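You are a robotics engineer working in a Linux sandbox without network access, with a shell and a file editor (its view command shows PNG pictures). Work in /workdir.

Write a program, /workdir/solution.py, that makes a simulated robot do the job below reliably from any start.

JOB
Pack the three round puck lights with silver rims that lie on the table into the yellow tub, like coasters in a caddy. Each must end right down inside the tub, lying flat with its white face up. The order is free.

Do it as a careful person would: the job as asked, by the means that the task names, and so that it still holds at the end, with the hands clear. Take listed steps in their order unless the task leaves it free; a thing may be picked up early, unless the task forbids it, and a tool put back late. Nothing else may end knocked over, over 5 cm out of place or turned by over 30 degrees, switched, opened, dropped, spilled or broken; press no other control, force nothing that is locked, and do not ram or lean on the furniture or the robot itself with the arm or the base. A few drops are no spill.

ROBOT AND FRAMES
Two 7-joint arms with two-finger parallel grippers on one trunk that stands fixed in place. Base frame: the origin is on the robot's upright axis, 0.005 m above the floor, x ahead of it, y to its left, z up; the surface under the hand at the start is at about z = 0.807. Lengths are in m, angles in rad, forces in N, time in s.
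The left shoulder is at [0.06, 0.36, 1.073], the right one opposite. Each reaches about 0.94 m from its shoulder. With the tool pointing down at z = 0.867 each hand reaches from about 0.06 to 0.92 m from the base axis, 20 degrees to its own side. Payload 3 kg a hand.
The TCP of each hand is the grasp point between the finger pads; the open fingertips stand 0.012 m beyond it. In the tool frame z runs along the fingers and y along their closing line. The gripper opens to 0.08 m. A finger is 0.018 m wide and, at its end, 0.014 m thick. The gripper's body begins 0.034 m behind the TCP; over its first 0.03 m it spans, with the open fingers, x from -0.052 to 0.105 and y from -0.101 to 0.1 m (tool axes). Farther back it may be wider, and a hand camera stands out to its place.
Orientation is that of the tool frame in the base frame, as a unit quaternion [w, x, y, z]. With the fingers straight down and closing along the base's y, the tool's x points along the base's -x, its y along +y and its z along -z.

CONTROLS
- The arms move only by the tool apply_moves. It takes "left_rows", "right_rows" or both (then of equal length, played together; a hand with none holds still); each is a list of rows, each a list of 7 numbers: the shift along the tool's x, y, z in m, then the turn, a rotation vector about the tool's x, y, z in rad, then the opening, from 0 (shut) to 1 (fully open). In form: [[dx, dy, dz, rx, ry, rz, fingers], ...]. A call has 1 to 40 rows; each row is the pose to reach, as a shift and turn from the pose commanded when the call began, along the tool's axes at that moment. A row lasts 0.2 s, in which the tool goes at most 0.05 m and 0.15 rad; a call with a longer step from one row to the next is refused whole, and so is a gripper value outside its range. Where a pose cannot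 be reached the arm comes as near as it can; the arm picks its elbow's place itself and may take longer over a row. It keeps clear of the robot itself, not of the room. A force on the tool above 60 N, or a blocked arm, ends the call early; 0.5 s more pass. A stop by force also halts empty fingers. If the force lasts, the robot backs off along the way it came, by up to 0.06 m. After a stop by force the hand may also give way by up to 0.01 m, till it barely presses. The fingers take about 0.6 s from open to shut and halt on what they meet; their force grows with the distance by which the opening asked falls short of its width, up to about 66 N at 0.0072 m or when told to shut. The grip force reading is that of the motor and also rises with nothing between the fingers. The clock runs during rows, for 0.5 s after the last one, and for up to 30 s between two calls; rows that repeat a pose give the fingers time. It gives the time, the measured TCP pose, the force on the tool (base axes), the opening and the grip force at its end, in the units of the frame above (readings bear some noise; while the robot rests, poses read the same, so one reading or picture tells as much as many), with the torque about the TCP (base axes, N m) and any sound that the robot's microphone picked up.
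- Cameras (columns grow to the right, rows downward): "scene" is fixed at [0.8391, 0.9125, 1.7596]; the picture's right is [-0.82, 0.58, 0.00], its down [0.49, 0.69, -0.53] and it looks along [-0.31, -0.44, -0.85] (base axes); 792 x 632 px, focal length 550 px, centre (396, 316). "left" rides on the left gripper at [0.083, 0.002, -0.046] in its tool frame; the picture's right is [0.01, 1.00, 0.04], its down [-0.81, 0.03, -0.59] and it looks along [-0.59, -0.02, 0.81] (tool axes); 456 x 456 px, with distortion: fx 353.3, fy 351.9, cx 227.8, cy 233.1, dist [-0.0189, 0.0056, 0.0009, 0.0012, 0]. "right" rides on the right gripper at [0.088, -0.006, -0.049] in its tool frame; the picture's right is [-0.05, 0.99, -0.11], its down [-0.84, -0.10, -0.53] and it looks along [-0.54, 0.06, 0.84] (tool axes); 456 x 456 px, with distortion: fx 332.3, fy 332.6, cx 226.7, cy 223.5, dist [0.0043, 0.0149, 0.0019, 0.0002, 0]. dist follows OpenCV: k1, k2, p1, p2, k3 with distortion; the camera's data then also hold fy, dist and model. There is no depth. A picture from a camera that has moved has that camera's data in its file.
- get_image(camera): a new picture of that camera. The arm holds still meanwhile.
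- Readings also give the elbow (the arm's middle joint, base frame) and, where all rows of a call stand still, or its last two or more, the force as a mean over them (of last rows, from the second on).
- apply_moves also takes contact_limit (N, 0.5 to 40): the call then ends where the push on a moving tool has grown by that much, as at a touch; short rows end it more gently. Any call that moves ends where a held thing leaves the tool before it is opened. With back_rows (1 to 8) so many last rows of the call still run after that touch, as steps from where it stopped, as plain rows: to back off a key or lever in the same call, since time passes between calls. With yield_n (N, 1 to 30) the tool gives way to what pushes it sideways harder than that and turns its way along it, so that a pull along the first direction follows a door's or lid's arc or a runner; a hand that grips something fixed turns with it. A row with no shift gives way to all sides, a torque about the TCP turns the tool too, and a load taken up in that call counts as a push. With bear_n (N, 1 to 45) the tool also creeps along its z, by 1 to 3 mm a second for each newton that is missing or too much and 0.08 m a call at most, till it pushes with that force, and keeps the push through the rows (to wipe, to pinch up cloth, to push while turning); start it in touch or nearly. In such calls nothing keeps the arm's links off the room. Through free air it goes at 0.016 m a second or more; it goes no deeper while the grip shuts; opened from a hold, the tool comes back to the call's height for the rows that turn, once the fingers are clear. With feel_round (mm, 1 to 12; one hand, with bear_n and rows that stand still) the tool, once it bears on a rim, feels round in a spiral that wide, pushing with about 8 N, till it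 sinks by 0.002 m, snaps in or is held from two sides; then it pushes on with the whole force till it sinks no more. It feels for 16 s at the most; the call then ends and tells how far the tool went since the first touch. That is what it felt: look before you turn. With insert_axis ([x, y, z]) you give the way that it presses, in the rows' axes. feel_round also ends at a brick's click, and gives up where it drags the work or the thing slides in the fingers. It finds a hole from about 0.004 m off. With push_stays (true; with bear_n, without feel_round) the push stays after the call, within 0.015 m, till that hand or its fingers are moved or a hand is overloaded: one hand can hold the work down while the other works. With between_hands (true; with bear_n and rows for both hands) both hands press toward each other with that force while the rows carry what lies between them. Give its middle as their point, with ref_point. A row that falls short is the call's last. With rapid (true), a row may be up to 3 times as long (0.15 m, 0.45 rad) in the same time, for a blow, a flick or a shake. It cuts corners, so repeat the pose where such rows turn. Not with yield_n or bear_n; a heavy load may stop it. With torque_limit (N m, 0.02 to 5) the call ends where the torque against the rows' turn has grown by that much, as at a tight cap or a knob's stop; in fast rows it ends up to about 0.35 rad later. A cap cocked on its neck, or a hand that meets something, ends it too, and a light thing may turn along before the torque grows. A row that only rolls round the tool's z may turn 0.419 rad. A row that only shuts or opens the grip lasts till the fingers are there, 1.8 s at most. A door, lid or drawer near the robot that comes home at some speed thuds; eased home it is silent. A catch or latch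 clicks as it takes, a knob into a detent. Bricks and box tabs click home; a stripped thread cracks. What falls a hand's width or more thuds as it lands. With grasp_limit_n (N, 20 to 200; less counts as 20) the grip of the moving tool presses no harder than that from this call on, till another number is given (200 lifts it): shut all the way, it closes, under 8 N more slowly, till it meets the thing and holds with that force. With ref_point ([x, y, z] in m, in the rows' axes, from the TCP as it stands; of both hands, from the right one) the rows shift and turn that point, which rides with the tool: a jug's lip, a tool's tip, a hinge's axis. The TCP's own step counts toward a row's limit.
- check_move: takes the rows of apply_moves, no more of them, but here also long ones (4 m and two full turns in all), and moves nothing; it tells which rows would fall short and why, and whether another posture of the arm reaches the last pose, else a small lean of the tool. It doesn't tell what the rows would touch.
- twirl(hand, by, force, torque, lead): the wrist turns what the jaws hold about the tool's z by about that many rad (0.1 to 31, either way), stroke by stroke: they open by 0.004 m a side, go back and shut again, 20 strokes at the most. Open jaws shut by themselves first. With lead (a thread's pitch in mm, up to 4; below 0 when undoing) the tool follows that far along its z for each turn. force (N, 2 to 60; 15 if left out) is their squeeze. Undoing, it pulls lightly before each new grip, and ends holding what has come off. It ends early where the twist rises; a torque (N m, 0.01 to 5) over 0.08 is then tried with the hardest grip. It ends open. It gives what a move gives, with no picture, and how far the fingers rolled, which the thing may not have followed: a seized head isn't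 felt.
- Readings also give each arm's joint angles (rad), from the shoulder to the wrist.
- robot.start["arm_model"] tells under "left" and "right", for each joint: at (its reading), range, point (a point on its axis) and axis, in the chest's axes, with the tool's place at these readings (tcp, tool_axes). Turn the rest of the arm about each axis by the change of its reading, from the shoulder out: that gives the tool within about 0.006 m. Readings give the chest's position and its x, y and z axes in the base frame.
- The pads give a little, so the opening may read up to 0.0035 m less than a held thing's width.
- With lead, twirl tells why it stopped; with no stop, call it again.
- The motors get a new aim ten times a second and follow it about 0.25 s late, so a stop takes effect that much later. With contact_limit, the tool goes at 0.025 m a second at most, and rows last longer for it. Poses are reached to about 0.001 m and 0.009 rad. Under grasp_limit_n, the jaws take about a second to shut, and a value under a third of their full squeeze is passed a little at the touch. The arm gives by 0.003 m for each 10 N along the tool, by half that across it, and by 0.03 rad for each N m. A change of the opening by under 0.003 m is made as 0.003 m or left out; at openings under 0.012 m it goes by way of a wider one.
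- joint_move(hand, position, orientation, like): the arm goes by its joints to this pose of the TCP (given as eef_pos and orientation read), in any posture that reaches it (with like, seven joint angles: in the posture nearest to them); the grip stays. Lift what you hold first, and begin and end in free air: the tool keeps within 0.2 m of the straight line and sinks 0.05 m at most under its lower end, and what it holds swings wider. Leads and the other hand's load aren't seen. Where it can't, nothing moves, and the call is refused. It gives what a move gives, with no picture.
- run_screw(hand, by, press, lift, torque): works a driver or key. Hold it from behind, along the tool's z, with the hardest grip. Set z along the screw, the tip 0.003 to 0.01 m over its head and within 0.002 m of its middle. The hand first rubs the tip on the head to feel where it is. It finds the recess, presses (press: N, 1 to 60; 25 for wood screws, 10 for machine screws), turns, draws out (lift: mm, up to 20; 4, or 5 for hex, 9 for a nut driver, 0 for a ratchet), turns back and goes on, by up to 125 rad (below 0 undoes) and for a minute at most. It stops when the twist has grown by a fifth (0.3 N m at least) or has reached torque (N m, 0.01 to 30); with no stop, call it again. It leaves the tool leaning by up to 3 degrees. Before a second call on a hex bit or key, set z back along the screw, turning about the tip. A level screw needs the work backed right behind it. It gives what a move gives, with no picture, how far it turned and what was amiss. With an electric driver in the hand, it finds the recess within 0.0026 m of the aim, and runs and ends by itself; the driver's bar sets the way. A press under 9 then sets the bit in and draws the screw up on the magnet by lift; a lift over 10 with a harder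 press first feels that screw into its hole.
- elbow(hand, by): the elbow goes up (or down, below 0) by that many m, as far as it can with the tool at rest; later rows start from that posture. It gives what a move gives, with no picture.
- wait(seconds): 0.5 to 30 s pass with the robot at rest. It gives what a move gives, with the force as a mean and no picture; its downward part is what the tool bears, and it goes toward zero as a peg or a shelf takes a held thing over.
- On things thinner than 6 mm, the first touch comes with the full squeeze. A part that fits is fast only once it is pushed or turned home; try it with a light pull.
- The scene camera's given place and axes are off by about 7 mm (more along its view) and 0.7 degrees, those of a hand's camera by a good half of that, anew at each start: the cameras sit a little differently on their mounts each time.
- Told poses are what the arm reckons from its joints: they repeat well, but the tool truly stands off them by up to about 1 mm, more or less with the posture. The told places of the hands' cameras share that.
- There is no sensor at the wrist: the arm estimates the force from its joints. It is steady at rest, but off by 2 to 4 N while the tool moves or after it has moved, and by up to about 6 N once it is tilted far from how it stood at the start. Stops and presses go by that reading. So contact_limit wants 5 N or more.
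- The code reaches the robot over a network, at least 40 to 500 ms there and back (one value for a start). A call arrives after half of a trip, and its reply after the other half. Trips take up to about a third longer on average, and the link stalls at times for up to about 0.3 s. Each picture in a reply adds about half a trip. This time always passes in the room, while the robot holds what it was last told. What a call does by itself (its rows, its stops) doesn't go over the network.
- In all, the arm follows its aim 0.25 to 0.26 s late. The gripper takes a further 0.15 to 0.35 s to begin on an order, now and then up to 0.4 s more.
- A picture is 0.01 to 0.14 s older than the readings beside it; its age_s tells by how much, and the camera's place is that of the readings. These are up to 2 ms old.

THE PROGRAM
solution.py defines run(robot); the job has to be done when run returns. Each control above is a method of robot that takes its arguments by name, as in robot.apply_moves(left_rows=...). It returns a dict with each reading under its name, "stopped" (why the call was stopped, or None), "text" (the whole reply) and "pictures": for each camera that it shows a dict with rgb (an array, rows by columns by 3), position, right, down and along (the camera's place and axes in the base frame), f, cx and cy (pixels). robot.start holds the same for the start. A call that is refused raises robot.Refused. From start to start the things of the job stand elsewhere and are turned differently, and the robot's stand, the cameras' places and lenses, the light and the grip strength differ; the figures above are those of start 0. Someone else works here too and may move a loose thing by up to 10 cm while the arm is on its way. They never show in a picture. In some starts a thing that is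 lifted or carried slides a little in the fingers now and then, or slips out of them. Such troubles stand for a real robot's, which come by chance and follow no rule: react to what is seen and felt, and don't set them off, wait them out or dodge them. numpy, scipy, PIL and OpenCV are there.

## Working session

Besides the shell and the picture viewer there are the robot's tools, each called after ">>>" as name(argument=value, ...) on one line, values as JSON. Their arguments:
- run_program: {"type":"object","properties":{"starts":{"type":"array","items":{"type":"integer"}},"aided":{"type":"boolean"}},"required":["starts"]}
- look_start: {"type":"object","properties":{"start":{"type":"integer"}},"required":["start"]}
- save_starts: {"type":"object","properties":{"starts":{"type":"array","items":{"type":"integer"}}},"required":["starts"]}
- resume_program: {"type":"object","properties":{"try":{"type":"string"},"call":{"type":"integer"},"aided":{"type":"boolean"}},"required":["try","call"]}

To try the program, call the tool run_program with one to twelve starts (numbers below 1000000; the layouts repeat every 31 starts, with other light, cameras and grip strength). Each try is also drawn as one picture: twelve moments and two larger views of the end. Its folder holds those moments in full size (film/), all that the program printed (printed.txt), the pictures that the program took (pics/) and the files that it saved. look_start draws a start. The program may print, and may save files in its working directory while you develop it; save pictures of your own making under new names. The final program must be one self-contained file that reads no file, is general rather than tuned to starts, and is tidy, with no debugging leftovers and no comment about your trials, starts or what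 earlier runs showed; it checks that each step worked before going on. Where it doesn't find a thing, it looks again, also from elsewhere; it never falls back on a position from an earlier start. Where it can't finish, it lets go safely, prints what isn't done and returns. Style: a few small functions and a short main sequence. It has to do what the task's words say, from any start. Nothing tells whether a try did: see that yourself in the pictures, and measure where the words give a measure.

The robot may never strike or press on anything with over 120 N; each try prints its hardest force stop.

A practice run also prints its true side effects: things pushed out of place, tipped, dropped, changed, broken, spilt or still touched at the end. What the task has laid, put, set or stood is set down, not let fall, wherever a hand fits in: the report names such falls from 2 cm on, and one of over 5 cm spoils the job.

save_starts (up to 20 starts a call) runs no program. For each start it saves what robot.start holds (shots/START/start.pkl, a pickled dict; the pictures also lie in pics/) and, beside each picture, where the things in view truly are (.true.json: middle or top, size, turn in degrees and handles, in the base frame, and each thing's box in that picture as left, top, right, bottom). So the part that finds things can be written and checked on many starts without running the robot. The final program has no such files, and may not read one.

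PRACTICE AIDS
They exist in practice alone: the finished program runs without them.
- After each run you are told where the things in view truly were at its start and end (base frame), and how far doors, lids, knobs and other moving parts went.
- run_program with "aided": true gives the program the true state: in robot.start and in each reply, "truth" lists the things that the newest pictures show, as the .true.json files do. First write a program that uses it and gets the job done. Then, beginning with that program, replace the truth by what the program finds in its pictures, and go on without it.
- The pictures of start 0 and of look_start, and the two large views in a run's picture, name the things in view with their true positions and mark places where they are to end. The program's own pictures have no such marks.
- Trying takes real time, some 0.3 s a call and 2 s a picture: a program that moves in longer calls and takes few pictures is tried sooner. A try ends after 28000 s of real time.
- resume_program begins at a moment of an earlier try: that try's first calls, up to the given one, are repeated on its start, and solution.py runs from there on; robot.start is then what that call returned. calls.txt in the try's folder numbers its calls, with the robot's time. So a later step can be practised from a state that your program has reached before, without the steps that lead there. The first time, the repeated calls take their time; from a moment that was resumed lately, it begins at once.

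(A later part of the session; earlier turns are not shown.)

```bash
cd /workdir && wc -l main.py && cat main.py | sed -n 1,520p
```

```text
956 main.py
"""Pack the three puck lights, white face up, into the yellow tub.

The scene camera gives rough places, the hand cameras exact ones. Fingers that hold a puck
across its rim do not fit into the tub. So each puck is stood on its edge, pinched by its
faces, lowered onto the tub's floor or the stack, and laid over there.
A hand's pose is [x, y, z, yaw, lean, roll]; lean points the fingers ahead, roll to the left.
"""
from contextlib import contextmanager, suppress
from copy import copy
from dataclasses import dataclass, replace
from functools import cached_property, partial
from itertools import product

import cv2
import numpy as np
from numpy.linalg import norm
from scipy import ndimage
from scipy.optimize import least_squares
from scipy.spatial.transform import Rotation

PUCKS = 3
ROUNDS = 24
TRIES = 6               # with a puck at one place
PUCK_HEIGHT = 0.37      # in puck radii
FACE_RADIUS = 0.82      # in puck radii
PUCK_RADIUS = 0.7       # in tub radii
TUB_HEIGHT = 1.42       # in tub radii
TUB_DEPTH = 1.33        # in tub radii
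CLUTTER_HEIGHT = 0.042  # loose things on the table are no taller
TRAVEL_HEIGHT = 0.115   # over the table
EASY_REACH = 0.23       # an upright hand works this far off the middle of its reach
TIP_GAP = 0.003         # between fingertips and table in a grip across the rim
PINCH = 0.008           # how far below a standing puck's top the TCP pinches it
STAND_LEAN = np.radians(26)
LAY_ROLL = np.radians(27)
UP = np.array([0, 0, 1.0, 0, 0, 0])
REST_YAW = np.radians(50)  # an idle arm points this far outward
REST_POSTURE = [-REST_YAW, -0.9, 0, 2.6, 0, 1.4, 0]
FINGERS_DOWN = Rotation.from_euler("Y", np.pi)
TURNS = np.radians(np.arange(-100, 101, 10))     # yaws, from the line shoulder to target
SWEEP = np.radians(np.arange(0, 91, 15))         # a puck's way from flat to upright
FACINGS = np.radians(np.arange(-65, 65.1, 0.5))  # ways in which the cabinets may lie

# Wanted views: turn, lean, angle between the line of sight and the fingers, distance.
WIDE_VIEW = (0, 0, 30, 0.45)
FAR_VIEWS = [(-25, 0, 28, 0.36), (25, 0, 28, 0.36)]
NEAR_VIEWS = [(0, 20, 28, 0.30), (-40, 0, 36, 0.22), (40, 0, 20, 0.20), (0, -10, 25, 0.20)]
TUB_VIEWS = [(-70, -10, 26, 0.15), (0, -10, 20, 0.15), (70, -10, 26, 0.15)]

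# The hand as balls (x, y, z, radius) in the tool frame.
FINGERS = [(0, s * y, z, r) for s in (-1, 1)
           for y, z, r in ((0.047, 0.005, 0.011), (0.051, -0.009, 0.012), (0.057, -0.024, 0.014))]
HAND = ([(0, y, -0.057, 0.026) for y in np.linspace(-0.08, 0.08, 9)]
        + [(0, y, -0.1, 0.036) for y in np.linspace(-0.07, 0.07, 5)]
        + [(0, 0, z, 0.052) for z in (-0.14, -0.2, -0.26)]
        + [(-0.032, 0, -0.055, 0.024), (0.092, 0, -0.062, 0.022), (0.06, 0, -0.09, 0.015)])


class Setback(Exception):
    """A step did not work out."""


def ramp(x, low, high):
    return np.clip((x - low) / (high - low), 0, 1)


def unit(vectors):
    return vectors / norm(vectors, axis=-1, keepdims=True)


def ring(count):
    turn = np.arange(count) * 2 * np.pi / count
    return np.c_[np.cos(turn), np.sin(turn), np.zeros(count)]


def grid(centre, half, cell):
    """Level grid of points around centre."""
    x, y = (np.arange(-h, h, cell) for h in np.broadcast_to(half, 2))
    return np.stack(np.broadcast_arrays(x[:, None], y, 0.0), -1) + centre


def wrap(angles):
    return (angles + np.pi) % (2 * np.pi) - np.pi


def risk(gap, wanted, least, weight):
    """Cost of a gap: none while it is as wide as wanted, endless below the least."""
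    return np.where(gap > least, weight * ramp(gap, wanted, least), np.inf)


def attitude(poses):
    return Rotation.from_euler("ZYX", poses[..., 3:] * [1, -1, 1]) * FINGERS_DOWN


def make_poses(places, yaw=0.0, lean=0.0, roll=0.0):
    return np.stack(np.broadcast_arrays(*np.moveaxis(places, -1, 0), yaw, lean, roll), -1)


def shifted(poses, ahead, left, up):
    cos, sin = np.cos(poses[..., 3]), np.sin(poses[..., 3])
    return poses + make_poses(np.stack([cos * ahead - sin * left, sin * ahead + cos * left, up + 0 * cos], -1))


def drawn_back(poses, distance):
    """The poses moved back along the fingers."""
    return poses - make_poses(attitude(poses).apply([0, 0, distance]))


# ---------------------------------------------------------------- seeing

class Mount:
    """How far a camera sits off its told place and axes, and how well that is known."""

    def __init__(self):
        self.error = np.zeros(6)
        self.trust = np.diag(1 / np.repeat([0.003, 0.006], 3))


class Picture:
    """An undistorted picture. on_table is a point near which it shows the table's colour."""

    def __init__(self, data, mount, on_table):
        self.mount, self.on_table = mount, np.array(on_table)
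        self.told_place = np.array(data["position"], float)
        self.told_axes = Rotation.from_matrix(np.c_[data["right"], data["down"], data["along"]])
        self.lens = np.array([[data["f"], 0, data["cx"]], [0, data.get("fy", data["f"]), data["cy"]], [0, 0, 1]])
        rgb = np.asarray(data["rgb"], np.float32)
        maps = cv2.initUndistortRectifyMap(self.lens, np.array(data.get("dist", [0] * 5), float), None,
                                           self.lens, rgb.shape[1::-1], cv2.CV_32FC1)
        rgb = cv2.remap(rgb, *maps, cv2.INTER_LINEAR, borderMode=cv2.BORDER_REPLICATE)
        r, g, b = cv2.split(np.log(cv2.GaussianBlur(rgb, (0, 0), 1.0) + 8))
        self.red, self.yellow, self.light = r - g, g - b, (r + g + b) / 3

    def camera(self, error=None):
        error = self.mount.error if error is None else error
        return (self.told_place + self.told_axes.apply(error[:3]),
                (self.told_axes * Rotation.from_rotvec(error[3:])).as_matrix())

    def in_frame(self, origin, axes):
        """The same picture with its camera told in another frame."""
        other = copy(self)
        other.told_place, other.told_axes = axes.inv().apply(self.told_place - origin), axes.inv() * self.told_axes
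        return other

    def project(self, points, error=None):
        place, axes = self.camera(error)
        seen = (points - place) @ axes @ self.lens.T
        return seen[..., :2] / np.maximum(seen[..., 2:], 1e-6)

    def sample(self, layer, points, outside=np.nan):
        u, v = np.moveaxis(self.project(points), -1, 0)
        return ndimage.map_coordinates(layer, [v, u], np.float32, order=1, cval=outside)

    @cached_property
    def tint(self):
        """Redness and yellowness beyond the table's, which takes out the colour cast."""
        spots = grid(self.on_table, 0.8, 0.005).reshape(-1, 3)
        weights = (norm(spots - self.on_table, axis=1) ** 2 + 0.01) ** -3
        red, yellow = (self.sample(layer, spots, 0) for layer in (self.red, self.yellow))
        counts, reds, yellows = np.histogram2d(red, yellow, 40, [[0.1, 0.5], [0.2, 0.7]], weights=weights)
        i, j = ndimage.maximum_position(ndimage.gaussian_filter(counts, 2.5, mode="constant"))
        return self.red - float(reds[i:i + 2].mean()), self.yellow - float(yellows[j:j + 2].mean())

    @cached_property
    def bare(self):
        """Where bare table shows. Shiny sides mirror it, so edges beside a thing count to the thing."""
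        red, yellow = (cv2.GaussianBlur(layer, (0, 0), 1.0) for layer in self.tint)
        warm, hue = red + yellow, 1.4 * red - 0.8 * yellow
        odd = ndimage.binary_opening(np.hypot(warm / np.where(warm > 0, 0.26, 0.2), hue / 0.13) > 1, iterations=3)
        edges = np.hypot(*np.gradient(cv2.GaussianBlur(cv2.medianBlur(self.light, 5), (0, 0), 1.0))) > 0.045
        things = odd | edges & ndimage.binary_dilation(odd, iterations=18)
        return ~(things | ndimage.binary_closing(things, iterations=4))

    def line_votes(self):
        """For each of FACINGS, how much long straight edge runs level and square to it."""
        grey = np.clip((self.light - 2) * 70, 0, 255).astype(np.uint8)
        ends = cv2.createLineSegmentDetector().detect(grey)[0].reshape(-1, 2, 2)
        rays = np.insert(ends, 2, 1, axis=2) @ np.linalg.inv(self.lens).T @ self.camera()[1].T
        x, y, _ = np.cross(rays[:, 0], rays[:, 1]).T
        lengths = np.maximum(norm(ends[:, 0] - ends[:, 1], axis=1) - 30, 0)
        return np.exp(-(np.sin(FACINGS[:, None] - np.arctan2(y, x)) / 0.04) ** 2) @ lengths


@dataclass
class Kind:
    """How a round thing shows: its mask in a picture, its radii and how much of its outline counts."""
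    name: str
    mask: callable
    radii: tuple
    far_side_only: bool
    least_score: float
    noise: float


PUCK = Kind("puck", lambda p: ramp(-sum(p.tint), 0.08, 0.3), (0.027, 0.042), False, 0.6, 0.0003)
FACE = Kind("white face", lambda p: 2 * p.light, (0.022, 0.034), False, 0.75, 0.0003)
TUB = Kind("tub", lambda p: ramp(p.tint[1], 0.12, 0.5), (0.034, 0.066), True, 0.35, 0.0007)
ROUGH_TUB = Kind("tub", lambda p: ramp(p.yellow, 0.65, 1.0), (0.036, 0.062), True, 0.2, 0.01)


@dataclass
class Disc:
    """A level circle: a puck's top or the tub's rim."""
    centre: np.ndarray
    radius: float
    score: float = 1.0


def find_discs(picture, kind, around, half, cell=0.002):
    """Circles of this kind on the level plane through around, the most complete first."""
    spots = grid(around, half, cell)
    flat = picture.sample(kind.mask(picture), spots)
    gx, gy = (np.nan_to_num(ndimage.gaussian_filter(flat, 1.0, order, truncate=2.5)) for order in ((1, 0), (0, 1)))
    size = np.hypot(gx, gy) + 1e-6
    strength = np.minimum(size / 0.25, 1)
    if kind.far_side_only:
        away = unit(spots[..., :2] - picture.told_place[:2])
        strength *= (gx * away[..., 0] + gy * away[..., 1]) / size < 0.5
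    ways = ring(32)[:, :2].astype(np.float32)
    edges = [strength * ramp(-(gx * x + gy * y) / size, 0.88, 0.97) for x, y in ways]
    radii = np.arange(*kind.radii, cell / 2)
    scores = np.array([sum(np.roll(edge, -np.rint(way * r / cell).astype(int), (0, 1))
                           for edge, way in zip(edges, ways)) for r in radii]) / len(ways)
    best = scores.max(0)
    peaks = np.argwhere((best > 0.2) & (best == ndimage.maximum_filter(best, int(0.08 / cell))))
    discs = [Disc(spots[i, j], radii[scores[:, i, j].argmax()], best[i, j]) for i, j in peaks]
    return sorted(discs, key=lambda disc: -disc.score)


def trace(picture, kind, disc):
    """The disc fitted closely to its outline in the picture."""
    ways = ring(96)
    if kind.far_side_only:
        ways = ways[ways[:, :2] @ unit(disc.centre[:2] - picture.told_place[:2]) > -0.4]
    radii = disc.radius + np.linspace(-0.005, 0.005, 51)
    spokes = disc.centre + ways[:, None] * radii[:, None]
    drop = np.nan_to_num(-ndimage.gaussian_filter1d(picture.sample(kind.mask(picture), spokes), 3, order=1))
    outline = spokes[np.arange(len(ways)), drop.argmax(1), :2][drop.max(1) >= 0.4 * drop.max()]
    fit = least_squares(lambda c: norm(outline - c[:2], axis=1) - c[2], [*disc.centre[:2], disc.radius],
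                        loss="cauchy", f_scale=0.0007)
    return Disc(np.r_[fit.x[:2], disc.centre[2]], fit.x[2], disc.score)


def spot(picture, kind, around, within=0.16):
    """The disc of this kind nearest to a place, taken to lie at that height."""
    discs = [d for d in find_discs(picture, kind, around, within + 0.06)
             if d.score > kind.least_score and norm(d.centre - around) < within]
    if not discs:
        raise Setback(f"no {kind.name} is seen near {np.round(around, 2)}")
    return trace(picture, kind, min(discs, key=lambda d: norm(d.centre - around) - 0.3 * d.score))


def spot_face(picture, puck, facing):
    """The puck as it stands on edge near its place, and the yaw near facing in which its white face looks."""
    kind = replace(FACE, radii=FACE_RADIUS * puck.radius + np.array([-0.002, 0.002]))
    found = []
    for turn, depth in product(np.linspace(-0.75, 0.75, 7), np.linspace(-0.12, 0.12, 17)):
        axes = Rotation.from_euler("ZY", [facing + turn, np.pi / 2])
        plane = puck.centre + axes.apply([0, 0, depth + PUCK_HEIGHT * puck.radius / 2])
        for face in find_discs(picture.in_frame(plane, axes), kind, np.zeros(3), (0.046, 0.16)):
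            if face.score > kind.least_score and abs(face.centre[0]) < 0.01:
                found.append((face.score - np.hypot(depth, face.centre[1]) - 0.2 * abs(turn), turn, plane, axes, face))
    if not found:
        raise Setback("no standing puck is seen")
    _, turn, plane, axes, face = max(found, key=lambda entry: entry[0])
    eye = picture.camera()[0]
    ray = plane + axes.apply(trace(picture.in_frame(plane, axes), kind, face).centre) - eye
    middle = eye + ray * (plane[2] - eye[2]) / ray[2] - axes.apply([0, 0, PUCK_HEIGHT * puck.radius / 2])
    return Disc(middle, puck.radius, face.score), facing + turn


def triangulate(pictures, discs, kind):
    """One disc from its sightings by one hand camera; also refines that camera's mount."""
    mount, guess = pictures[0].mount, discs[-1].centre
    pixels = [p.project(d.centre) for p, d in zip(pictures, discs)]
    weights = [norm(guess - p.told_place) / p.lens[0, 0] / kind.noise for p in pictures]

    def misses(x):
        rays = [(p.project(x[:3], x[3:]) - pixel) * w for p, pixel, w in zip(pictures, pixels, weights)]
        return np.concatenate([*rays, mount.trust @ (x[3:] - mount.error), (x[:3] - guess) / 0.1])

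    fit = least_squares(misses, np.r_[guess, mount.error], x_scale=0.001)
    if fit.cost > 25:
        raise Setback(f"the views of the {kind.name} disagree")
    spread = np.linalg.inv(fit.jac.T @ fit.jac)[3:, 3:]
    mount.error, mount.trust = fit.x[3:], np.linalg.cholesky(np.linalg.inv(spread)).T
    heights = [p.camera()[0][2] for p in pictures]
    radii = [d.radius * (h - fit.x[2]) / (h - d.centre[2]) for h, d in zip(heights, discs)]
    return Disc(fit.x[:3], np.median(radii))


def stack_height(pictures, tub):
    """How many pucks high the top one lies in the tub; 0 unless its whole outline shows level."""
    radius = PUCK_RADIUS * tub.radius
    counts = np.arange(0.3, 3.8, 0.1)
    fits = []
    for count in counts:
        depth = TUB_DEPTH * tub.radius - count * PUCK_HEIGHT * radius
        middles = grid(tub.centre - [0, 0, depth], 0.013, 0.0008).reshape(-1, 1, 3)
        steps = [p.sample(p.light, middles + (radius - 0.002) * ring(32), 0)
                 - p.sample(p.light, middles + radius * ring(32), 0) for p in pictures]
        fits.append(ramp(np.array(steps), 0.03, 0.2).mean((0, 2)).max())
    return counts[np.array(fits) > max(fits) - 0.03].mean() if max(fits) > 0.78 else 0.0


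# ---------------------------------------------------------------- the workplace

class Bench:
    """What is known of the workplace: the table's height, the tub and the cabinets' front."""

    def __init__(self, height):
        self.height = height
        self.tub = None
        self.ahead, self.front = np.array([1.0, 0, 0]), 2.0
        self.mishaps = []

    def under(self, point):
        return np.r_[point[:2], self.height]

    @contextmanager
    def minding(self, puck):
        """Note the puck's place if what follows goes wrong."""
        self.mishaps.append(puck)
        yield
        self.mishaps.pop()

    def trouble(self, places):
        """How often something went wrong with a puck near these places."""
        return sum(norm((places - puck.centre)[..., :2], axis=-1) < 0.06 for puck in self.mishaps)

    def find_cabinets(self, pictures):
        """Their front runs with the drawers' and the table's edges, where the bare table ends."""
        facing = FACINGS[sum(picture.line_votes() for picture in pictures).argmax()]
        self.ahead = np.array([np.cos(facing), np.sin(facing), 0])
        spots = grid([0.7, 0, self.height], (0.6, 1.2), 0.005)
        seen = np.max([p.sample(p.bare.astype(np.float32), spots, -1) for p in pictures], 0)
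        table = ndimage.binary_opening(seen > 0.5, iterations=5)
        covered = ndimage.binary_opening(abs(seen) < 0.5, iterations=8)
        onward = np.dstack(np.gradient(ndimage.gaussian_filter(covered.astype(float), 3))) + 1e-9
        border = covered & ndimage.binary_dilation(table, iterations=2) & (unit(onward) @ self.ahead[:2] > 0.9)
        depths = spots[border] @ self.ahead
        if len(depths) > 20:
            close = abs(depths - depths[:, None]) < 0.05
            self.front = np.percentile(depths[close[close.sum(1).argmax()]], 35)

    def risk(self, centres, radii):
        """Cost of balls by their nearness to the tub and to the cabinets, whose drawers may be ajar."""
        cost = risk(self.front - centres @ self.ahead - radii, 0.075, 0.01, 8)
        if self.tub:
            off = centres - self.tub.centre
            beside = np.maximum(norm(off[..., :2], axis=-1) - self.tub.radius, 0)
            cost += risk(np.hypot(beside, np.maximum(off[..., 2], 0)) - radii, 0.02, 0.003, 3)
        return cost


class Clutter:
    """The low things around a puck: space counts as free where some picture shows table through it."""

    def __init__(self, bench, pictures, puck):
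        self.top = bench.height + CLUTTER_HEIGHT
        self.views = []
        rim = puck.centre + ring(32) * (puck.radius + 0.004)
        body = np.r_[rim, rim - [0, 0, PUCK_HEIGHT * puck.radius]]
        for picture in pictures:
            bare = picture.bare.astype(np.uint8)
            cv2.fillConvexPoly(bare, cv2.convexHull(picture.project(body).round().astype(np.int32)), 1)
            self.views.append((picture, ndimage.distance_transform_edt(np.pad(bare, 1))[1:-1, 1:-1]))

    def risk(self, centres, radii):
        """Cost of balls by how near their parts below the tallest things come to what is not free."""
        over = np.maximum(centres[..., 2] - self.top, 0)
        centres = centres - over[..., None] * UP[:3]
        gaps = [picture.sample(pixels, centres, 0) * norm(centres - picture.told_place, axis=-1) / picture.lens[0, 0]
                for picture, pixels in self.views]
        caps = np.sqrt(np.maximum(radii ** 2 - over ** 2, 0))
        return np.where(caps > 0, risk(np.max(gaps, 0) - caps, 0.01, -0.002, 2.5), 0)


# ---------------------------------------------------------------- moving

class Arm:
    def __init__(self, robot, side, bench):
        self.robot, self.side, self.bench = robot, side, bench
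        self.reply, self.fingers, self.mount = robot.start, 1.0, Mount()
        self.held = self.hanging = 0.0  # width of the held thing, and how far it hangs down
        model = robot.start["arm_model"][side]
        joints = np.array(model["point"])
        self.shoulder = joints[0] + robot.start["chest position"]
        self.span = norm(joints[3] - joints[0]) + norm(joints[4] - joints[3])
        tool = (joints[4] - model["tcp"]) @ np.transpose(model["tool_axes"])
        self.wrist_aside, self.wrist_back = norm(tool[:2]), -tool[2]
        self.eye = self.axes.inv().apply(robot.start["pictures"][side]["position"] - self.pose[:3])
        self.home = shifted(make_poses(bench.under(self.shoulder), np.sign(self.shoulder[1]) * REST_YAW), 0.28, 0, 0.3)

    @property
    def axes(self):
        return Rotation.from_quat(np.roll(self.reply[self.side + "_orientation"], -1))

    @property
    def pose(self):
        return np.r_[self.reply[self.side + "_eef_pos"], (self.axes * FINGERS_DOWN).as_euler("ZYX") * [1, -1, 1]]

    @property
    def wound_up(self):
        """Whether the shoulder has swung round, so that its stops may force the elbow down."""
        return abs(self.reply[self.side + "_joint angles"][2]) > np.pi / 2

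    def heading(self, point):
        return np.arctan2(point[..., 1] - self.shoulder[1], point[..., 0] - self.shoulder[0])

    def effort(self, places):
        """How far places lie off the middle of the arm's reach."""
        return abs(norm((places - self.shoulder)[..., :2], axis=-1) - 0.55)

    def wrist(self, poses):
        along = attitude(poses).apply([0, 0, 1])
        inward = self.shoulder - poses[:, :3]
        inward = unit(inward - along * np.sum(inward * along, 1, keepdims=True))
        return poses[:, :3] - self.wrist_back * along + self.wrist_aside * inward

    def strain(self, poses):
        """Cost of poses by how nearly they stretch, fold or twist the arm, or meet the other shoulder."""
        own, other = (norm(self.wrist(poses) - self.shoulder * [1, side, 1], axis=1) for side in (1, -1))
        slack = np.min([self.span - 0.005 - own, own - 0.215, other - 0.26], 0)
        return risk(slack, 0.03, 0, 2) + risk(np.pi - abs(poses[:, 3]), 0.3, 0.15, 1)

    def risk(self, poses, obstacles, balls=HAND + FINGERS):
        """Cost of poses by how near they bring hand and forearm to the obstacles."""
        balls = np.array(balls)
        hand = poses[:, None, :3] + np.einsum("pij,bj->pbi", attitude(poses).as_matrix(), balls[:, :3])
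        wrist = self.wrist(poses)[:, None]
        forearm = wrist + unit(self.shoulder + [0, 0, 0.2] - wrist) * np.array([[0], [0.07], [0.14], [0.21]])
        return obstacles.risk(np.hstack([hand, forearm]), np.r_[balls[:, 3], [0.06] * 4]).max(1)

    def rows(self, poses):
        back = self.axes.inv()
        rows = np.c_[back.apply(poses[:, :3] - self.pose[:3]), (back * attitude(poses)).as_rotvec()]
        return {self.side + "_rows": [[*row, self.fingers] for row in rows.tolist()]}

    def reaches(self, poses):
        return "fall short" not in self.robot.check_move(**self.rows(poses))["text"]

    def call(self, control, **arguments):
        """Use one of the robot's controls; tells why it stopped early, if it did."""
        try:
            self.reply = control(**arguments)
        except self.robot.Refused as refusal:
            raise Setback(refusal) from refusal
        if self.reply[self.side + "_opening"] < self.held / 2:
            self.held = 0.0
            raise Setback("the puck slipped out of the fingers")
        return self.reply["stopped"]

    def follow(self, poses, step=0.035, **options):
        """Go through the poses; tells whether the robot stopped on the way."""
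        poses = np.vstack([self.pose, poses])
        steps = np.diff(poses, axis=0)
        time = np.r_[0, np.cumsum(np.maximum(norm(steps[:, :3], axis=1) / step, norm(steps[:, 3:], axis=1) / 0.13))]
        ticks = np.linspace(0, time[-1], int(time[-1]) + 2)[1:]
        poses = np.transpose([np.interp(ticks, time, column) for column in poses.T])
        most = 40 if norm(steps[:, 3:], axis=1).sum() < 3 else 23  # a call cannot turn beyond half a turn
        parts = np.array_split(poses, (len(poses) - 1) // most + 1)
        return any(self.call(self.robot.apply_moves, **self.rows(part), **options) for part in parts)

    def move(self, poses, **options):
        if self.follow(poses, **options):
            raise Setback(self.reply["stopped"])
        miss = self.pose - np.atleast_2d(poses)[-1]
        if norm(miss[:3]) > 0.008 or norm(np.sin(miss[3:])) > 0.05:
            raise Setback(f"the {self.side} hand fell short")

    def creep(self, poses):
        """Move slowly, and give up on meeting anything."""
        self.move(poses, step=0.01, contact_limit=10)

    def touch_down(self, pose, play=0.012):
        """Lower the hand to a light touch, which has to come about at the pose."""
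        touched = self.follow(pose + np.outer([play, -play - 0.003], UP), step=0.0014, contact_limit=6)
        if not touched or self.pose[2] > pose[2] + play:
            raise Setback("the touch did not come at the expected height")

    def grip(self, fingers):
        self.fingers, self.held = fingers, 0.0
        self.call(self.robot.apply_moves, **self.rows(np.tile(self.pose, (2, 1))))

    def grasp(self, width):
        """Shut the fingers; tells whether a thing of that width is between them."""
        self.grip(0.0)
        if abs(self.reply[self.side + "_opening"] + 0.002 - width) < 0.003 + 0.1 * width:
            self.held = width
        return self.held > 0

    def look(self, at):
        reply = self.robot.get_image(camera=self.side)
        return Picture(reply["pictures"][self.side], self.mount, self.bench.under(at))

    def route(self, goal):
        """A way to the goal that bows away from the cabinets as far as the turning hand needs."""
        share = np.linspace(0, 1, 17)[:, None]
        line = self.pose + (goal - self.pose) * np.c_[share, share, share, ramp(share, 0.15, 0.85).repeat(3, 1)]
        ways = []
        for bow in (0, 0.04, 0.08, 0.14):
            out = (line[:, :3] - bow * np.sin(np.pi * share) * self.bench.ahead - self.shoulder)[:, :2]
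            far = norm(out, axis=1, keepdims=True)
            way = np.c_[self.shoulder[:2] + out / far * np.maximum(far, min(0.32, far[0, 0], far[-1, 0])), line[:, 2:]]
            ways.append((self.risk(way, self.bench).clip(0, 20).sum() + 10 * bow, way[1:]))
        return min(ways, key=lambda way: way[0])[1]

    def above(self, pose):
        """The pose raised to travel height and drawn back from the cabinets."""
        raised = np.r_[pose[:2], max(pose[2], self.bench.height + TRAVEL_HEIGHT + self.hanging), pose[3:]]
        options = raised - np.outer(np.arange(0, 0.09, 0.01), make_poses(self.bench.ahead))
        return options[np.argmin(self.risk(options, self.bench) + self.strain(options).clip(0, 4))]

    def raise_elbow(self):
        """An elbow that stands off to the side would wind up the shoulder on a long way."""
        if abs(np.sin(self.reply[self.side + "_joint angles"][1:3]).prod()) > 0.2:
            self.call(self.robot.elbow, hand=self.side, by=0.3)

    def go_above_first(self, poses, sequel):
```

```bash
cd /workdir && sed -n 520,960p main.py
```

```text
    def go_above_first(self, poses, sequel):
        """Travel to above the first pose that is in reach along with its sequel; gives it or None."""
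        self.raise_elbow()
        for pose in poses:
            way = self.route(self.above(pose))
            if self.reaches(np.vstack([way, pose, sequel(pose)])):
                self.move(way)
                return pose

    def go_above_best(self, poses, costs, sequel=lambda pose: pose):
        """Travel to above a cheap pose and give it. An empty arm in a bad posture sets out anew from home."""
        poses = poses[np.argsort(costs)[:min(25, np.isfinite(costs).sum())]]
        pose = self.go_above_first(poses if self.held else poses[:4], sequel)
        if len(poses) and not self.held and (pose is None or self.wound_up):
            self.park()
            pose = self.go_above_first(poses, sequel)
        if pose is None:
            raise Setback(f"the {self.side} hand finds no clear pose")
        return pose

    def rise(self):
        goal = self.above(self.pose)
        if goal[2] > self.pose[2] + 0.005:
            self.move([self.pose + 0.35 * (goal - self.pose) * UP, goal], step=0.025)

    def let_go(self):
        if self.fingers < 1:
            self.grip(1.0)
        with suppress(Setback):
            self.rise()

    def park(self):
        """Go home, and unwind the arm there."""
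        if norm(self.pose - self.home) > 0.03:
            with suppress(Setback):
                self.raise_elbow()
                self.move(self.route(self.home))
        if self.wound_up:
            with suppress(Setback):
                self.call(self.robot.joint_move, hand=self.side, position=self.home[:3].tolist(),
                          orientation=np.roll(attitude(self.home).as_quat(), 1).tolist(), like=REST_POSTURE)


def use(arms, place, then=None):
    """The arm that best reaches the place and, if possible, the next one; the other arm makes way."""
    def effort(arm):
        later = 0 if then is None else min(arm.effort(then), EASY_REACH)
        return max(arm.effort(place), later) + 0.05 * arm.effort(place)

    arm, other = sorted(arms, key=effort)
    other.park()
    return arm


# ---------------------------------------------------------------- finding

def view(arm, target, turn, lean, sight, distance):
    """A picture of the target from the clear pose nearest to the wanted view."""
    options = np.array(list(product(TURNS, np.radians([-10, 0, 10, 20, 30]), distance + np.arange(5) * 0.04)))
    poses = make_poses(target, arm.heading(target) + options[:, 0], options[:, 1])
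    line = np.array([-np.sin(np.radians(sight)), 0, np.cos(np.radians(sight))])
    poses[:, :3] -= attitude(poses).apply(arm.eye + options[:, 2:] * line)
    costs = abs(options - [np.radians(turn), np.radians(lean), distance]) @ [1.5, 1.5, 5]
    costs += arm.strain(poses) + 3 * arm.risk(poses, arm.bench)
    arm.go_above_best(poses, np.where(poses[:, 2] > arm.bench.height + TRAVEL_HEIGHT, costs, np.inf))
    return arm.look(target)


def survey(arm, kind, guess, views):
    """Locate a disc from several sides; gives it and the pictures."""
    pictures, discs = [], []
    for wanted in views:
        pictures.append(view(arm, guess, *wanted))
        discs.append(spot(pictures[-1], kind, guess))
        guess = discs[-1].centre
    return triangulate(pictures, discs, kind), pictures


def sightings(arms, kind, height):
    """Places where such a disc may be: by the scene camera, then by hand cameras all along the table."""
    bench = arms[0].bench
    middle = bench.under(bench.tub.centre if bench.tub else [0.6, 0])
    lift = np.array([0, 0, height])
    for arm in arms:
        arm.park()
    picture = Picture(arms[0].robot.get_image(camera="scene")["pictures"]["scene"], Mount(), middle)
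    discs = find_discs(picture, kind, bench.under([0.6, 0]) + lift, (0.5, 1.15), 0.003)
    yield from sorted((disc.centre for disc in discs[:6] if disc.score > 0.6 * kind.least_score), key=bench.trouble)
    middle += bench.ahead * (min(bench.front, 0.95) - 0.25 - middle @ bench.ahead)
    for aside in (0, 0.3, 0.6, -0.3, -0.6):
        place = middle + aside * np.cross([0, 0, 1], bench.ahead)
        with suppress(Setback):
            discs = find_discs(view(use(arms, place), place, *WIDE_VIEW), kind, place + lift, 0.4, 0.003)
            yield from (disc.centre for disc in discs if disc.score > 0.8 * kind.least_score)


def find_tub(arms, bench):
    """Locate the tub, and with it the table's height and the cabinets."""
    for guess in sightings(arms, ROUGH_TUB, 0.07):
        seen = [Picture(a.robot.start["pictures"][a.side], a.mount, bench.under(guess)) for a in arms]
        bench.find_cabinets(seen)
        with suppress(Setback):
            arm = use(arms, guess)
            for views in (FAR_VIEWS, NEAR_VIEWS):
                tub, pictures = survey(arm, TUB, guess, views)
                guess, bench.height = tub.centre, tub.centre[2] - TUB_HEIGHT * tub.radius
                seen += pictures
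                bench.find_cabinets(seen)
            return tub
    raise Setback("the tub is not found")


def find_puck(arms, bench):
    """A puck that lies outside the tub, with the arm to take it and pictures of it; or None."""
    for guess in sightings(arms, PUCK, 0.012):
        if norm((guess - bench.tub.centre)[:2]) > 1.3 * bench.tub.radius and bench.trouble(guess) < TRIES:
            with suppress(Setback):
                arm = use(arms, guess, bench.tub.centre)
                return arm, *survey(arm, PUCK, guess, NEAR_VIEWS)


def count_packed(arms, bench):
    """Look into the tub, wherever it stands now; gives the height of the stack in pucks."""
    guess = (bench.tub or find_tub(arms, bench)).centre
    bench.tub = None
    bench.tub, pictures = survey(use(arms, guess), TUB, guess, TUB_VIEWS)
    return stack_height(pictures, bench.tub)


# ---------------------------------------------------------------- handling

def tip_depth(lean):
    """How far the fingertips reach below the TCP."""
    return 0.0125 * np.cos(lean) + 0.009 * abs(np.sin(lean))


def poses_at(arm, point, leans):
    """Poses with the fingertips at the point, and their costs: upright and unturned ones are cheapest."""
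    turn, lean = np.array(list(product(TURNS, np.radians(leans)))).T
    poses = make_poses(point, arm.heading(point) + turn, lean) + np.outer(tip_depth(lean), UP)
    return poses, arm.strain(poses) + 2 * abs(lean) + 0.3 * abs(turn)


@dataclass
class Hold:
    """Poses in which to take hold of a puck, their costs, and where the hand is to go from each."""
    poses: np.ndarray
    costs: np.ndarray
    sequel: callable = lambda pose: pose
    grips: bool = True


def grips(arm, centre, clutter):
    poses, costs = poses_at(arm, arm.bench.under(centre), (0, 10, 18, 24, 30))
    costs += arm.risk(poses, arm.bench) + np.maximum(arm.risk(poses, clutter), arm.risk(poses + 0.012 * UP, clutter))
    return Hold(poses, costs)


def upended(poses, radius, angles=SWEEP):
    """Where gripping poses go as a puck turns up by the angles with its low edge at the table."""
    height = tip_depth(STAND_LEAN) + TIP_GAP
    aheads = (height - PUCK_HEIGHT * radius / 2) * np.sin(angles)
    ups = height * (np.cos(angles) - 1) + radius * np.sin(angles)
    return np.array([shifted(poses, ahead, 0, up) - [0, 0, 0, 0, angle, 0]
                     for ahead, up, angle in zip(aheads, ups, angles)])


def stands(arm, places, radius, clutter):
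    """Grips from which a puck is turned up on its edge, place by place."""
    turns = np.radians(np.r_[-140:-59:10, 60:141:10])
    places = np.reshape(places, (-1, 1, 3))
    poses = make_poses(places, arm.heading(places) + turns, STAND_LEAN).reshape(-1, 6) + tip_depth(STAND_LEAN) * UP
    costs = np.max([arm.strain(on) + arm.risk(on, arm.bench) + arm.risk(on, clutter)
                    for on in upended(poses, radius, SWEEP[::2])], 0)
    costs += np.tile(abs(abs(turns) - 1.8), len(places)) + 1.5 * arm.bench.trouble(poses[:, :3])
    return Hold(poses, costs, lambda pose: np.r_[upended(pose, radius), upended(pose, radius)[:1:-1] + 0.09 * UP])


def draws(arm, puck, clutter):
    """Ways to draw the puck over the table, each with its cost and that of the grip that follows."""
    middle = puck.centre - [0, 0, PUCK_HEIGHT * puck.radius / 2]
    for way, length in product(ring(24), (0.02, 0.035, 0.05, 0.08, 0.11)):
        shift, goal = make_poses(way * length), puck.centre + way * length
        lead = middle + (puck.radius - 0.005) * ring(24)[ring(24) @ way > -0.1]
        bumps = 2 * clutter.risk(np.linspace(lead + 0.006 * way, lead + length * way, 12), 0.002).max()
        if bumps < np.inf:
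            poses, costs = poses_at(arm, puck.centre + 0.55 * puck.radius * way, (0, 15, 25, 32, 38))
            costs += np.max([arm.strain(on) + arm.risk(on, arm.bench, HAND) + arm.risk(on, clutter, HAND)
                             for on in np.linspace(poses, poses + shift, 2 + int(length / 0.03))], 0)
            then = min(grips(arm, goal, clutter).costs.min(), 20 + 30 * norm(goal - arm.home[:3]))
            yield 0.4 * costs.min() + bumps + 10 * length + then, Hold(poses, costs, partial(np.add, shift), grips=False)


def choose_hold(arm, puck, pictures):
    """Grip the puck where it lies, unless it is much easier to get at a little way off."""
    grip = grips(arm, puck.centre, Clutter(arm.bench, pictures, puck))
    if grip.costs.min() < 4:
        return grip
    for wanted in FAR_VIEWS:
        with suppress(Setback):
            pictures.append(view(arm, arm.bench.under(0.72 * puck.centre + 0.28 * arm.home[:3]), *wanted))
    clutter = Clutter(arm.bench, pictures, puck)
    grip = grips(arm, puck.centre, clutter)
    cost, hold = min([(grip.costs.min() - 8, grip), *draws(arm, puck, clutter)], key=lambda plan: plan[0])
    if cost == np.inf:
        raise Setback("a puck lies where the hand cannot get at it")
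    return hold


def draw_out(arm, puck, hold):
    """Draw the puck over the table with shut fingertips; gives its new place."""
    pose = arm.go_above_best(hold.poses, hold.costs, hold.sequel)
    spot(arm.look(puck.centre), PUCK, puck.centre, within=0.008)
    arm.grip(0.0)
    arm.creep(pose + 0.02 * UP)
    arm.touch_down(pose)
    arm.follow([arm.pose, hold.sequel(arm.pose)] - 0.0015 * UP, step=0.004)
    arm.rise()
    arm.let_go()
    return puck.centre + (hold.sequel(pose) - pose)[:3]


def pick(arm, puck, hold):
    """Grip the puck across its rim with the fingertips just off the table; gives that pose."""
    pose = arm.go_above_best(hold.poses, hold.costs, hold.sequel)
    arm.creep(pose + 0.035 * UP)
    spot(arm.look(puck.centre), PUCK, puck.centre, within=0.015)
    arm.creep(pose + 0.02 * UP)
    arm.touch_down(pose)
    table = arm.pose[2] - tip_depth(pose[4])
    arm.move(np.r_[pose[:2], arm.pose[2] + TIP_GAP, pose[3:]])
    if not arm.grasp(2 * puck.radius):
        raise Setback("the fingers missed the puck")
    arm.bench.height = table
    return arm.pose


def lower(arm, pose, play):
    """Bring the held puck straight down onto what is to bear it."""
    arm.creep([np.r_[pose[:2], arm.pose[2], pose[3:]], pose + (play + 0.005) * UP])
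    arm.touch_down(pose, play)


@contextmanager
def carrying(arm, width):
    """Lift the held puck, and put it back if what follows goes wrong."""
    pose = arm.pose
    arm.hanging = max(pose[2] - arm.bench.height - 0.016, 0)
    try:
        arm.rise()
        yield
    except Setback:
        with suppress(Setback):
            if arm.grasp(width):
                arm.rise()
                arm.move(arm.route(arm.above(pose)))
        if arm.grasp(width):
            arm.creep(pose + 0.02 * UP)
            arm.touch_down(pose)
        raise
    finally:
        arm.hanging = 0.0


def free_places(arm, packer, puck, pictures):
    """Places to set the puck down, priced by how well the packing arm can stand it up there."""
    bench = arm.bench
    along = 0.3 * np.cross(UP[:3], bench.ahead)
    for target in [(puck.centre + bench.tub.centre) / 2, *bench.tub.centre + np.outer([0, 1, -1], along)]:
        with suppress(Setback):
            pictures.append(view(arm, bench.under(target), *WIDE_VIEW))
        clutter = Clutter(bench, pictures, puck)
        places = grid(bench.under(packer.shoulder), 0.8, 0.02).reshape(-1, 3)
        costs = 2 * clutter.risk(places, puck.radius + 0.01) + bench.risk(places, 0.06)
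        costs += sum(risk(EASY_REACH - hand.effort(places), 0.06, 0.015, 1.5) for hand in (arm, packer))
        places, costs = places[costs < np.inf], costs[costs < np.inf]
        standing = stands(packer, places, puck.radius, clutter).costs.reshape(len(places), -1).min(1)
        if arm is not packer or (costs + standing < 2).any():
            break
    standing = standing if arm is packer else np.minimum(standing, 6)
    return places, costs + 2 * standing + norm(places - bench.tub.centre, axis=1), clutter


def pass_on(arm, puck, hold, packer, pictures):
    """Move the puck to a free place within the packing arm's reach; gives that place."""
    places, costs, clutter = free_places(arm, packer, puck, pictures)
    if not np.isfinite(costs).any():
        raise Setback("there is no free place to stand a puck up")
    pose = pick(arm, puck, hold)
    with carrying(arm, 2 * puck.radius):
        poses = make_poses(places, arm.heading(places), pose[4])
        poses[:, 2] = pose[2]
        costs += arm.strain(poses) + arm.risk(poses, arm.bench) + arm.risk(poses, clutter)
        goal = arm.go_above_best(poses, costs)
        lower(arm, goal, play=0.015)
    arm.let_go()
    return np.r_[goal[:2], puck.centre[2]]


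def stand_up(arm, puck, hold):
    """Turn the puck up on its edge and let go; gives the yaw in which its top then looks."""
    pose = pick(arm, puck, hold)
    sweep, retreat = np.split(hold.sequel(pose), [len(SWEEP)])
    try:
        arm.move(sweep + 0.012 * UP, step=0.01)
        arm.touch_down(sweep[-1])
    except Setback:
        if arm.grasp(2 * puck.radius):
            arm.move([*sweep[sweep[:, 4] > arm.pose[4]][::-1], pose] + 0.012 * UP, step=0.01)
            arm.touch_down(pose)
        raise
    arm.grip(1.0)
    arm.move(arm.pose + 1.1 * puck.radius * UP, step=0.0015)  # slowly: the fingers brake a puck that rolls
    arm.move(retreat)
    return pose[3]


def find_face(arm, puck, facing):
    """Look at the standing puck from one side after another till its white face shows.

    In one view a lying puck can look like a standing one, so a steeper view has to agree.
    """
    puck = Disc(arm.bench.under(puck.centre) + [0, 0, puck.radius], puck.radius)
    for side in facing + np.radians([0, 180, 90, -90]):
        with suppress(Setback):
            turn = np.degrees(wrap(side + np.pi - arm.heading(puck.centre)))
            first, _ = spot_face(view(arm, puck.centre, turn, 20, 36, 0.24), puck, side)
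            second, yaw = spot_face(view(arm, first.centre, turn, 0, 36, 0.2), first, side)
            if norm(second.centre - first.centre) < 0.008:
                return second, yaw
    raise Setback("no puck stands on edge")


def pinch(arm, puck, facing):
    """Take the standing puck by its faces and tip it back a little, white face up."""
    heading = arm.heading(puck.centre)
    turns = wrap(facing + np.radians([-90, 90]) - heading)
    poses = make_poses(puck.centre, heading + turns) + (puck.radius - PINCH) * UP

    def tipped(pose):
        return np.r_[pose[:5], np.sign(np.sin(facing - pose[3])) * LAY_ROLL]

    pose = arm.go_above_best(poses, arm.strain(poses) + arm.risk(poses, arm.bench) + abs(turns), tipped)
    arm.creep([pose + 0.03 * UP, pose])
    if not arm.grasp(PUCK_HEIGHT * puck.radius):
        raise Setback("the fingers missed the standing puck")
    arm.move([pose + 0.006 * UP, tipped(pose)], step=0.003)


def lay_in(arm, puck):
    """Lower the pinched puck aslant till its low edge rests in the tub, and draw the fingers away."""
    tub, thickness, side = arm.bench.tub, PUCK_HEIGHT * puck.radius, np.sign(arm.pose[5])
    stack = (TUB_HEIGHT - TUB_DEPTH) * tub.radius + 1.15 * thickness  # give or take a puck
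    height = stack + puck.radius * np.cos(LAY_ROLL) + thickness / 2 * np.sin(LAY_ROLL)
    middles = make_poses(arm.bench.under(tub.centre), arm.heading(tub.centre) + TURNS, 0, side * LAY_ROLL)
    poses = drawn_back(shifted(middles, 0, 0.2 * side * puck.radius, height), puck.radius - PINCH)
    with carrying(arm, thickness):
        pose = arm.go_above_best(poses, arm.strain(poses) + arm.risk(poses + 0.08 * UP, arm.bench) + 0.3 * abs(TURNS))
        spot(arm.look(tub.centre), replace(TUB, least_score=0.25), tub.centre, within=0.01)
        lower(arm, pose, play=0.022)
        arm.move([shifted(arm.pose, 0, side * share * puck.radius, 0.001) for share in (0, 0.15)], step=0.003)
    arm.grip((thickness + 0.006) / 0.08)
    arm.move(drawn_back(arm.pose, 0.04), step=0.005)
    arm.rise()


def make_room(arm, packer, puck, pictures):
    """Draw or carry the puck on till the packing arm has room to stand it up; gives it and the grips."""
    bench = arm.bench
    for _ in range(8):
        if arm is packer:
            with suppress(Setback):
                pictures += (view(arm, bench.under(puck.centre), *wanted) for wanted in [WIDE_VIEW] + FAR_VIEWS)
            hold = stands(arm, bench.under(puck.centre), puck.radius, Clutter(bench, pictures, puck))
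            print("  stands", arm.side, packer.side, hold.costs.round(1)) #DBG
            if hold.costs.min() < 3.5:
                return puck, hold
        with bench.minding(puck):
            hold = choose_hold(arm, puck, pictures)
            place = pass_on(arm, puck, hold, packer, pictures) if hold.grips else draw_out(arm, puck, hold)
        if hold.grips and arm is not packer:
            arm.park()
            arm = packer
        puck, pictures = survey(arm, PUCK, place, NEAR_VIEWS)
    raise Setback("no room is found to stand a puck up")


@contextmanager
def attempt(*arms):
    """Tell of a setback, and leave the hands open and clear in any case."""
    try:
        yield
    except Setback as setback:
        print("Setback:", setback)
    for arm in arms:
        arm.let_go()


def pack_standing(arm, puck, facing):
    """Bring a puck that stands on edge into the tub; after a setback, look for it below the hand."""
    for _ in range(3):
        puck, facing = find_face(arm, puck, facing)
        with attempt(arm):
            pinch(arm, puck, facing)
            lay_in(arm, puck)
            return
        puck = Disc(arm.pose[:3], puck.radius)
    raise Setback("a standing puck does not get into the tub")


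def pack_one(arms, bench):
    """Pack a lying puck, or else one that stands where a step went wrong; tells whether there was any."""
    if found := find_puck(arms, bench):
        arm, puck, pictures = found
        packer = min(arms, key=lambda a: (max(a.effort(bench.tub.centre), EASY_REACH), a is not arm))
        puck, hold = make_room(arm, packer, puck, pictures)
        with bench.minding(puck):
            pack_standing(packer, puck, stand_up(packer, puck, hold))
    elif found := bench.mishaps and bench.mishaps.pop():
        arm = use(arms, found.centre, bench.tub.centre)
        pack_standing(arm, found, arm.heading(found.centre) + np.pi)
    return bool(found)


def run(robot):
    bench = Bench((robot.start["left_eef_pos"][2] + robot.start["right_eef_pos"][2]) / 2 - 0.3)
    arms = [Arm(robot, side, bench) for side in ("left", "right")]
    packed = 0
    for _ in range(ROUNDS):
        with attempt(*arms):
            packed = round(count_packed(arms, bench))
            if packed >= PUCKS or not pack_one(arms, bench):
                break
    for arm in arms:
        arm.park()
    if packed != PUCKS:
        print(f"Not done: {packed} of {PUCKS} puck lights are seen to lie flat in the tub.")
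```

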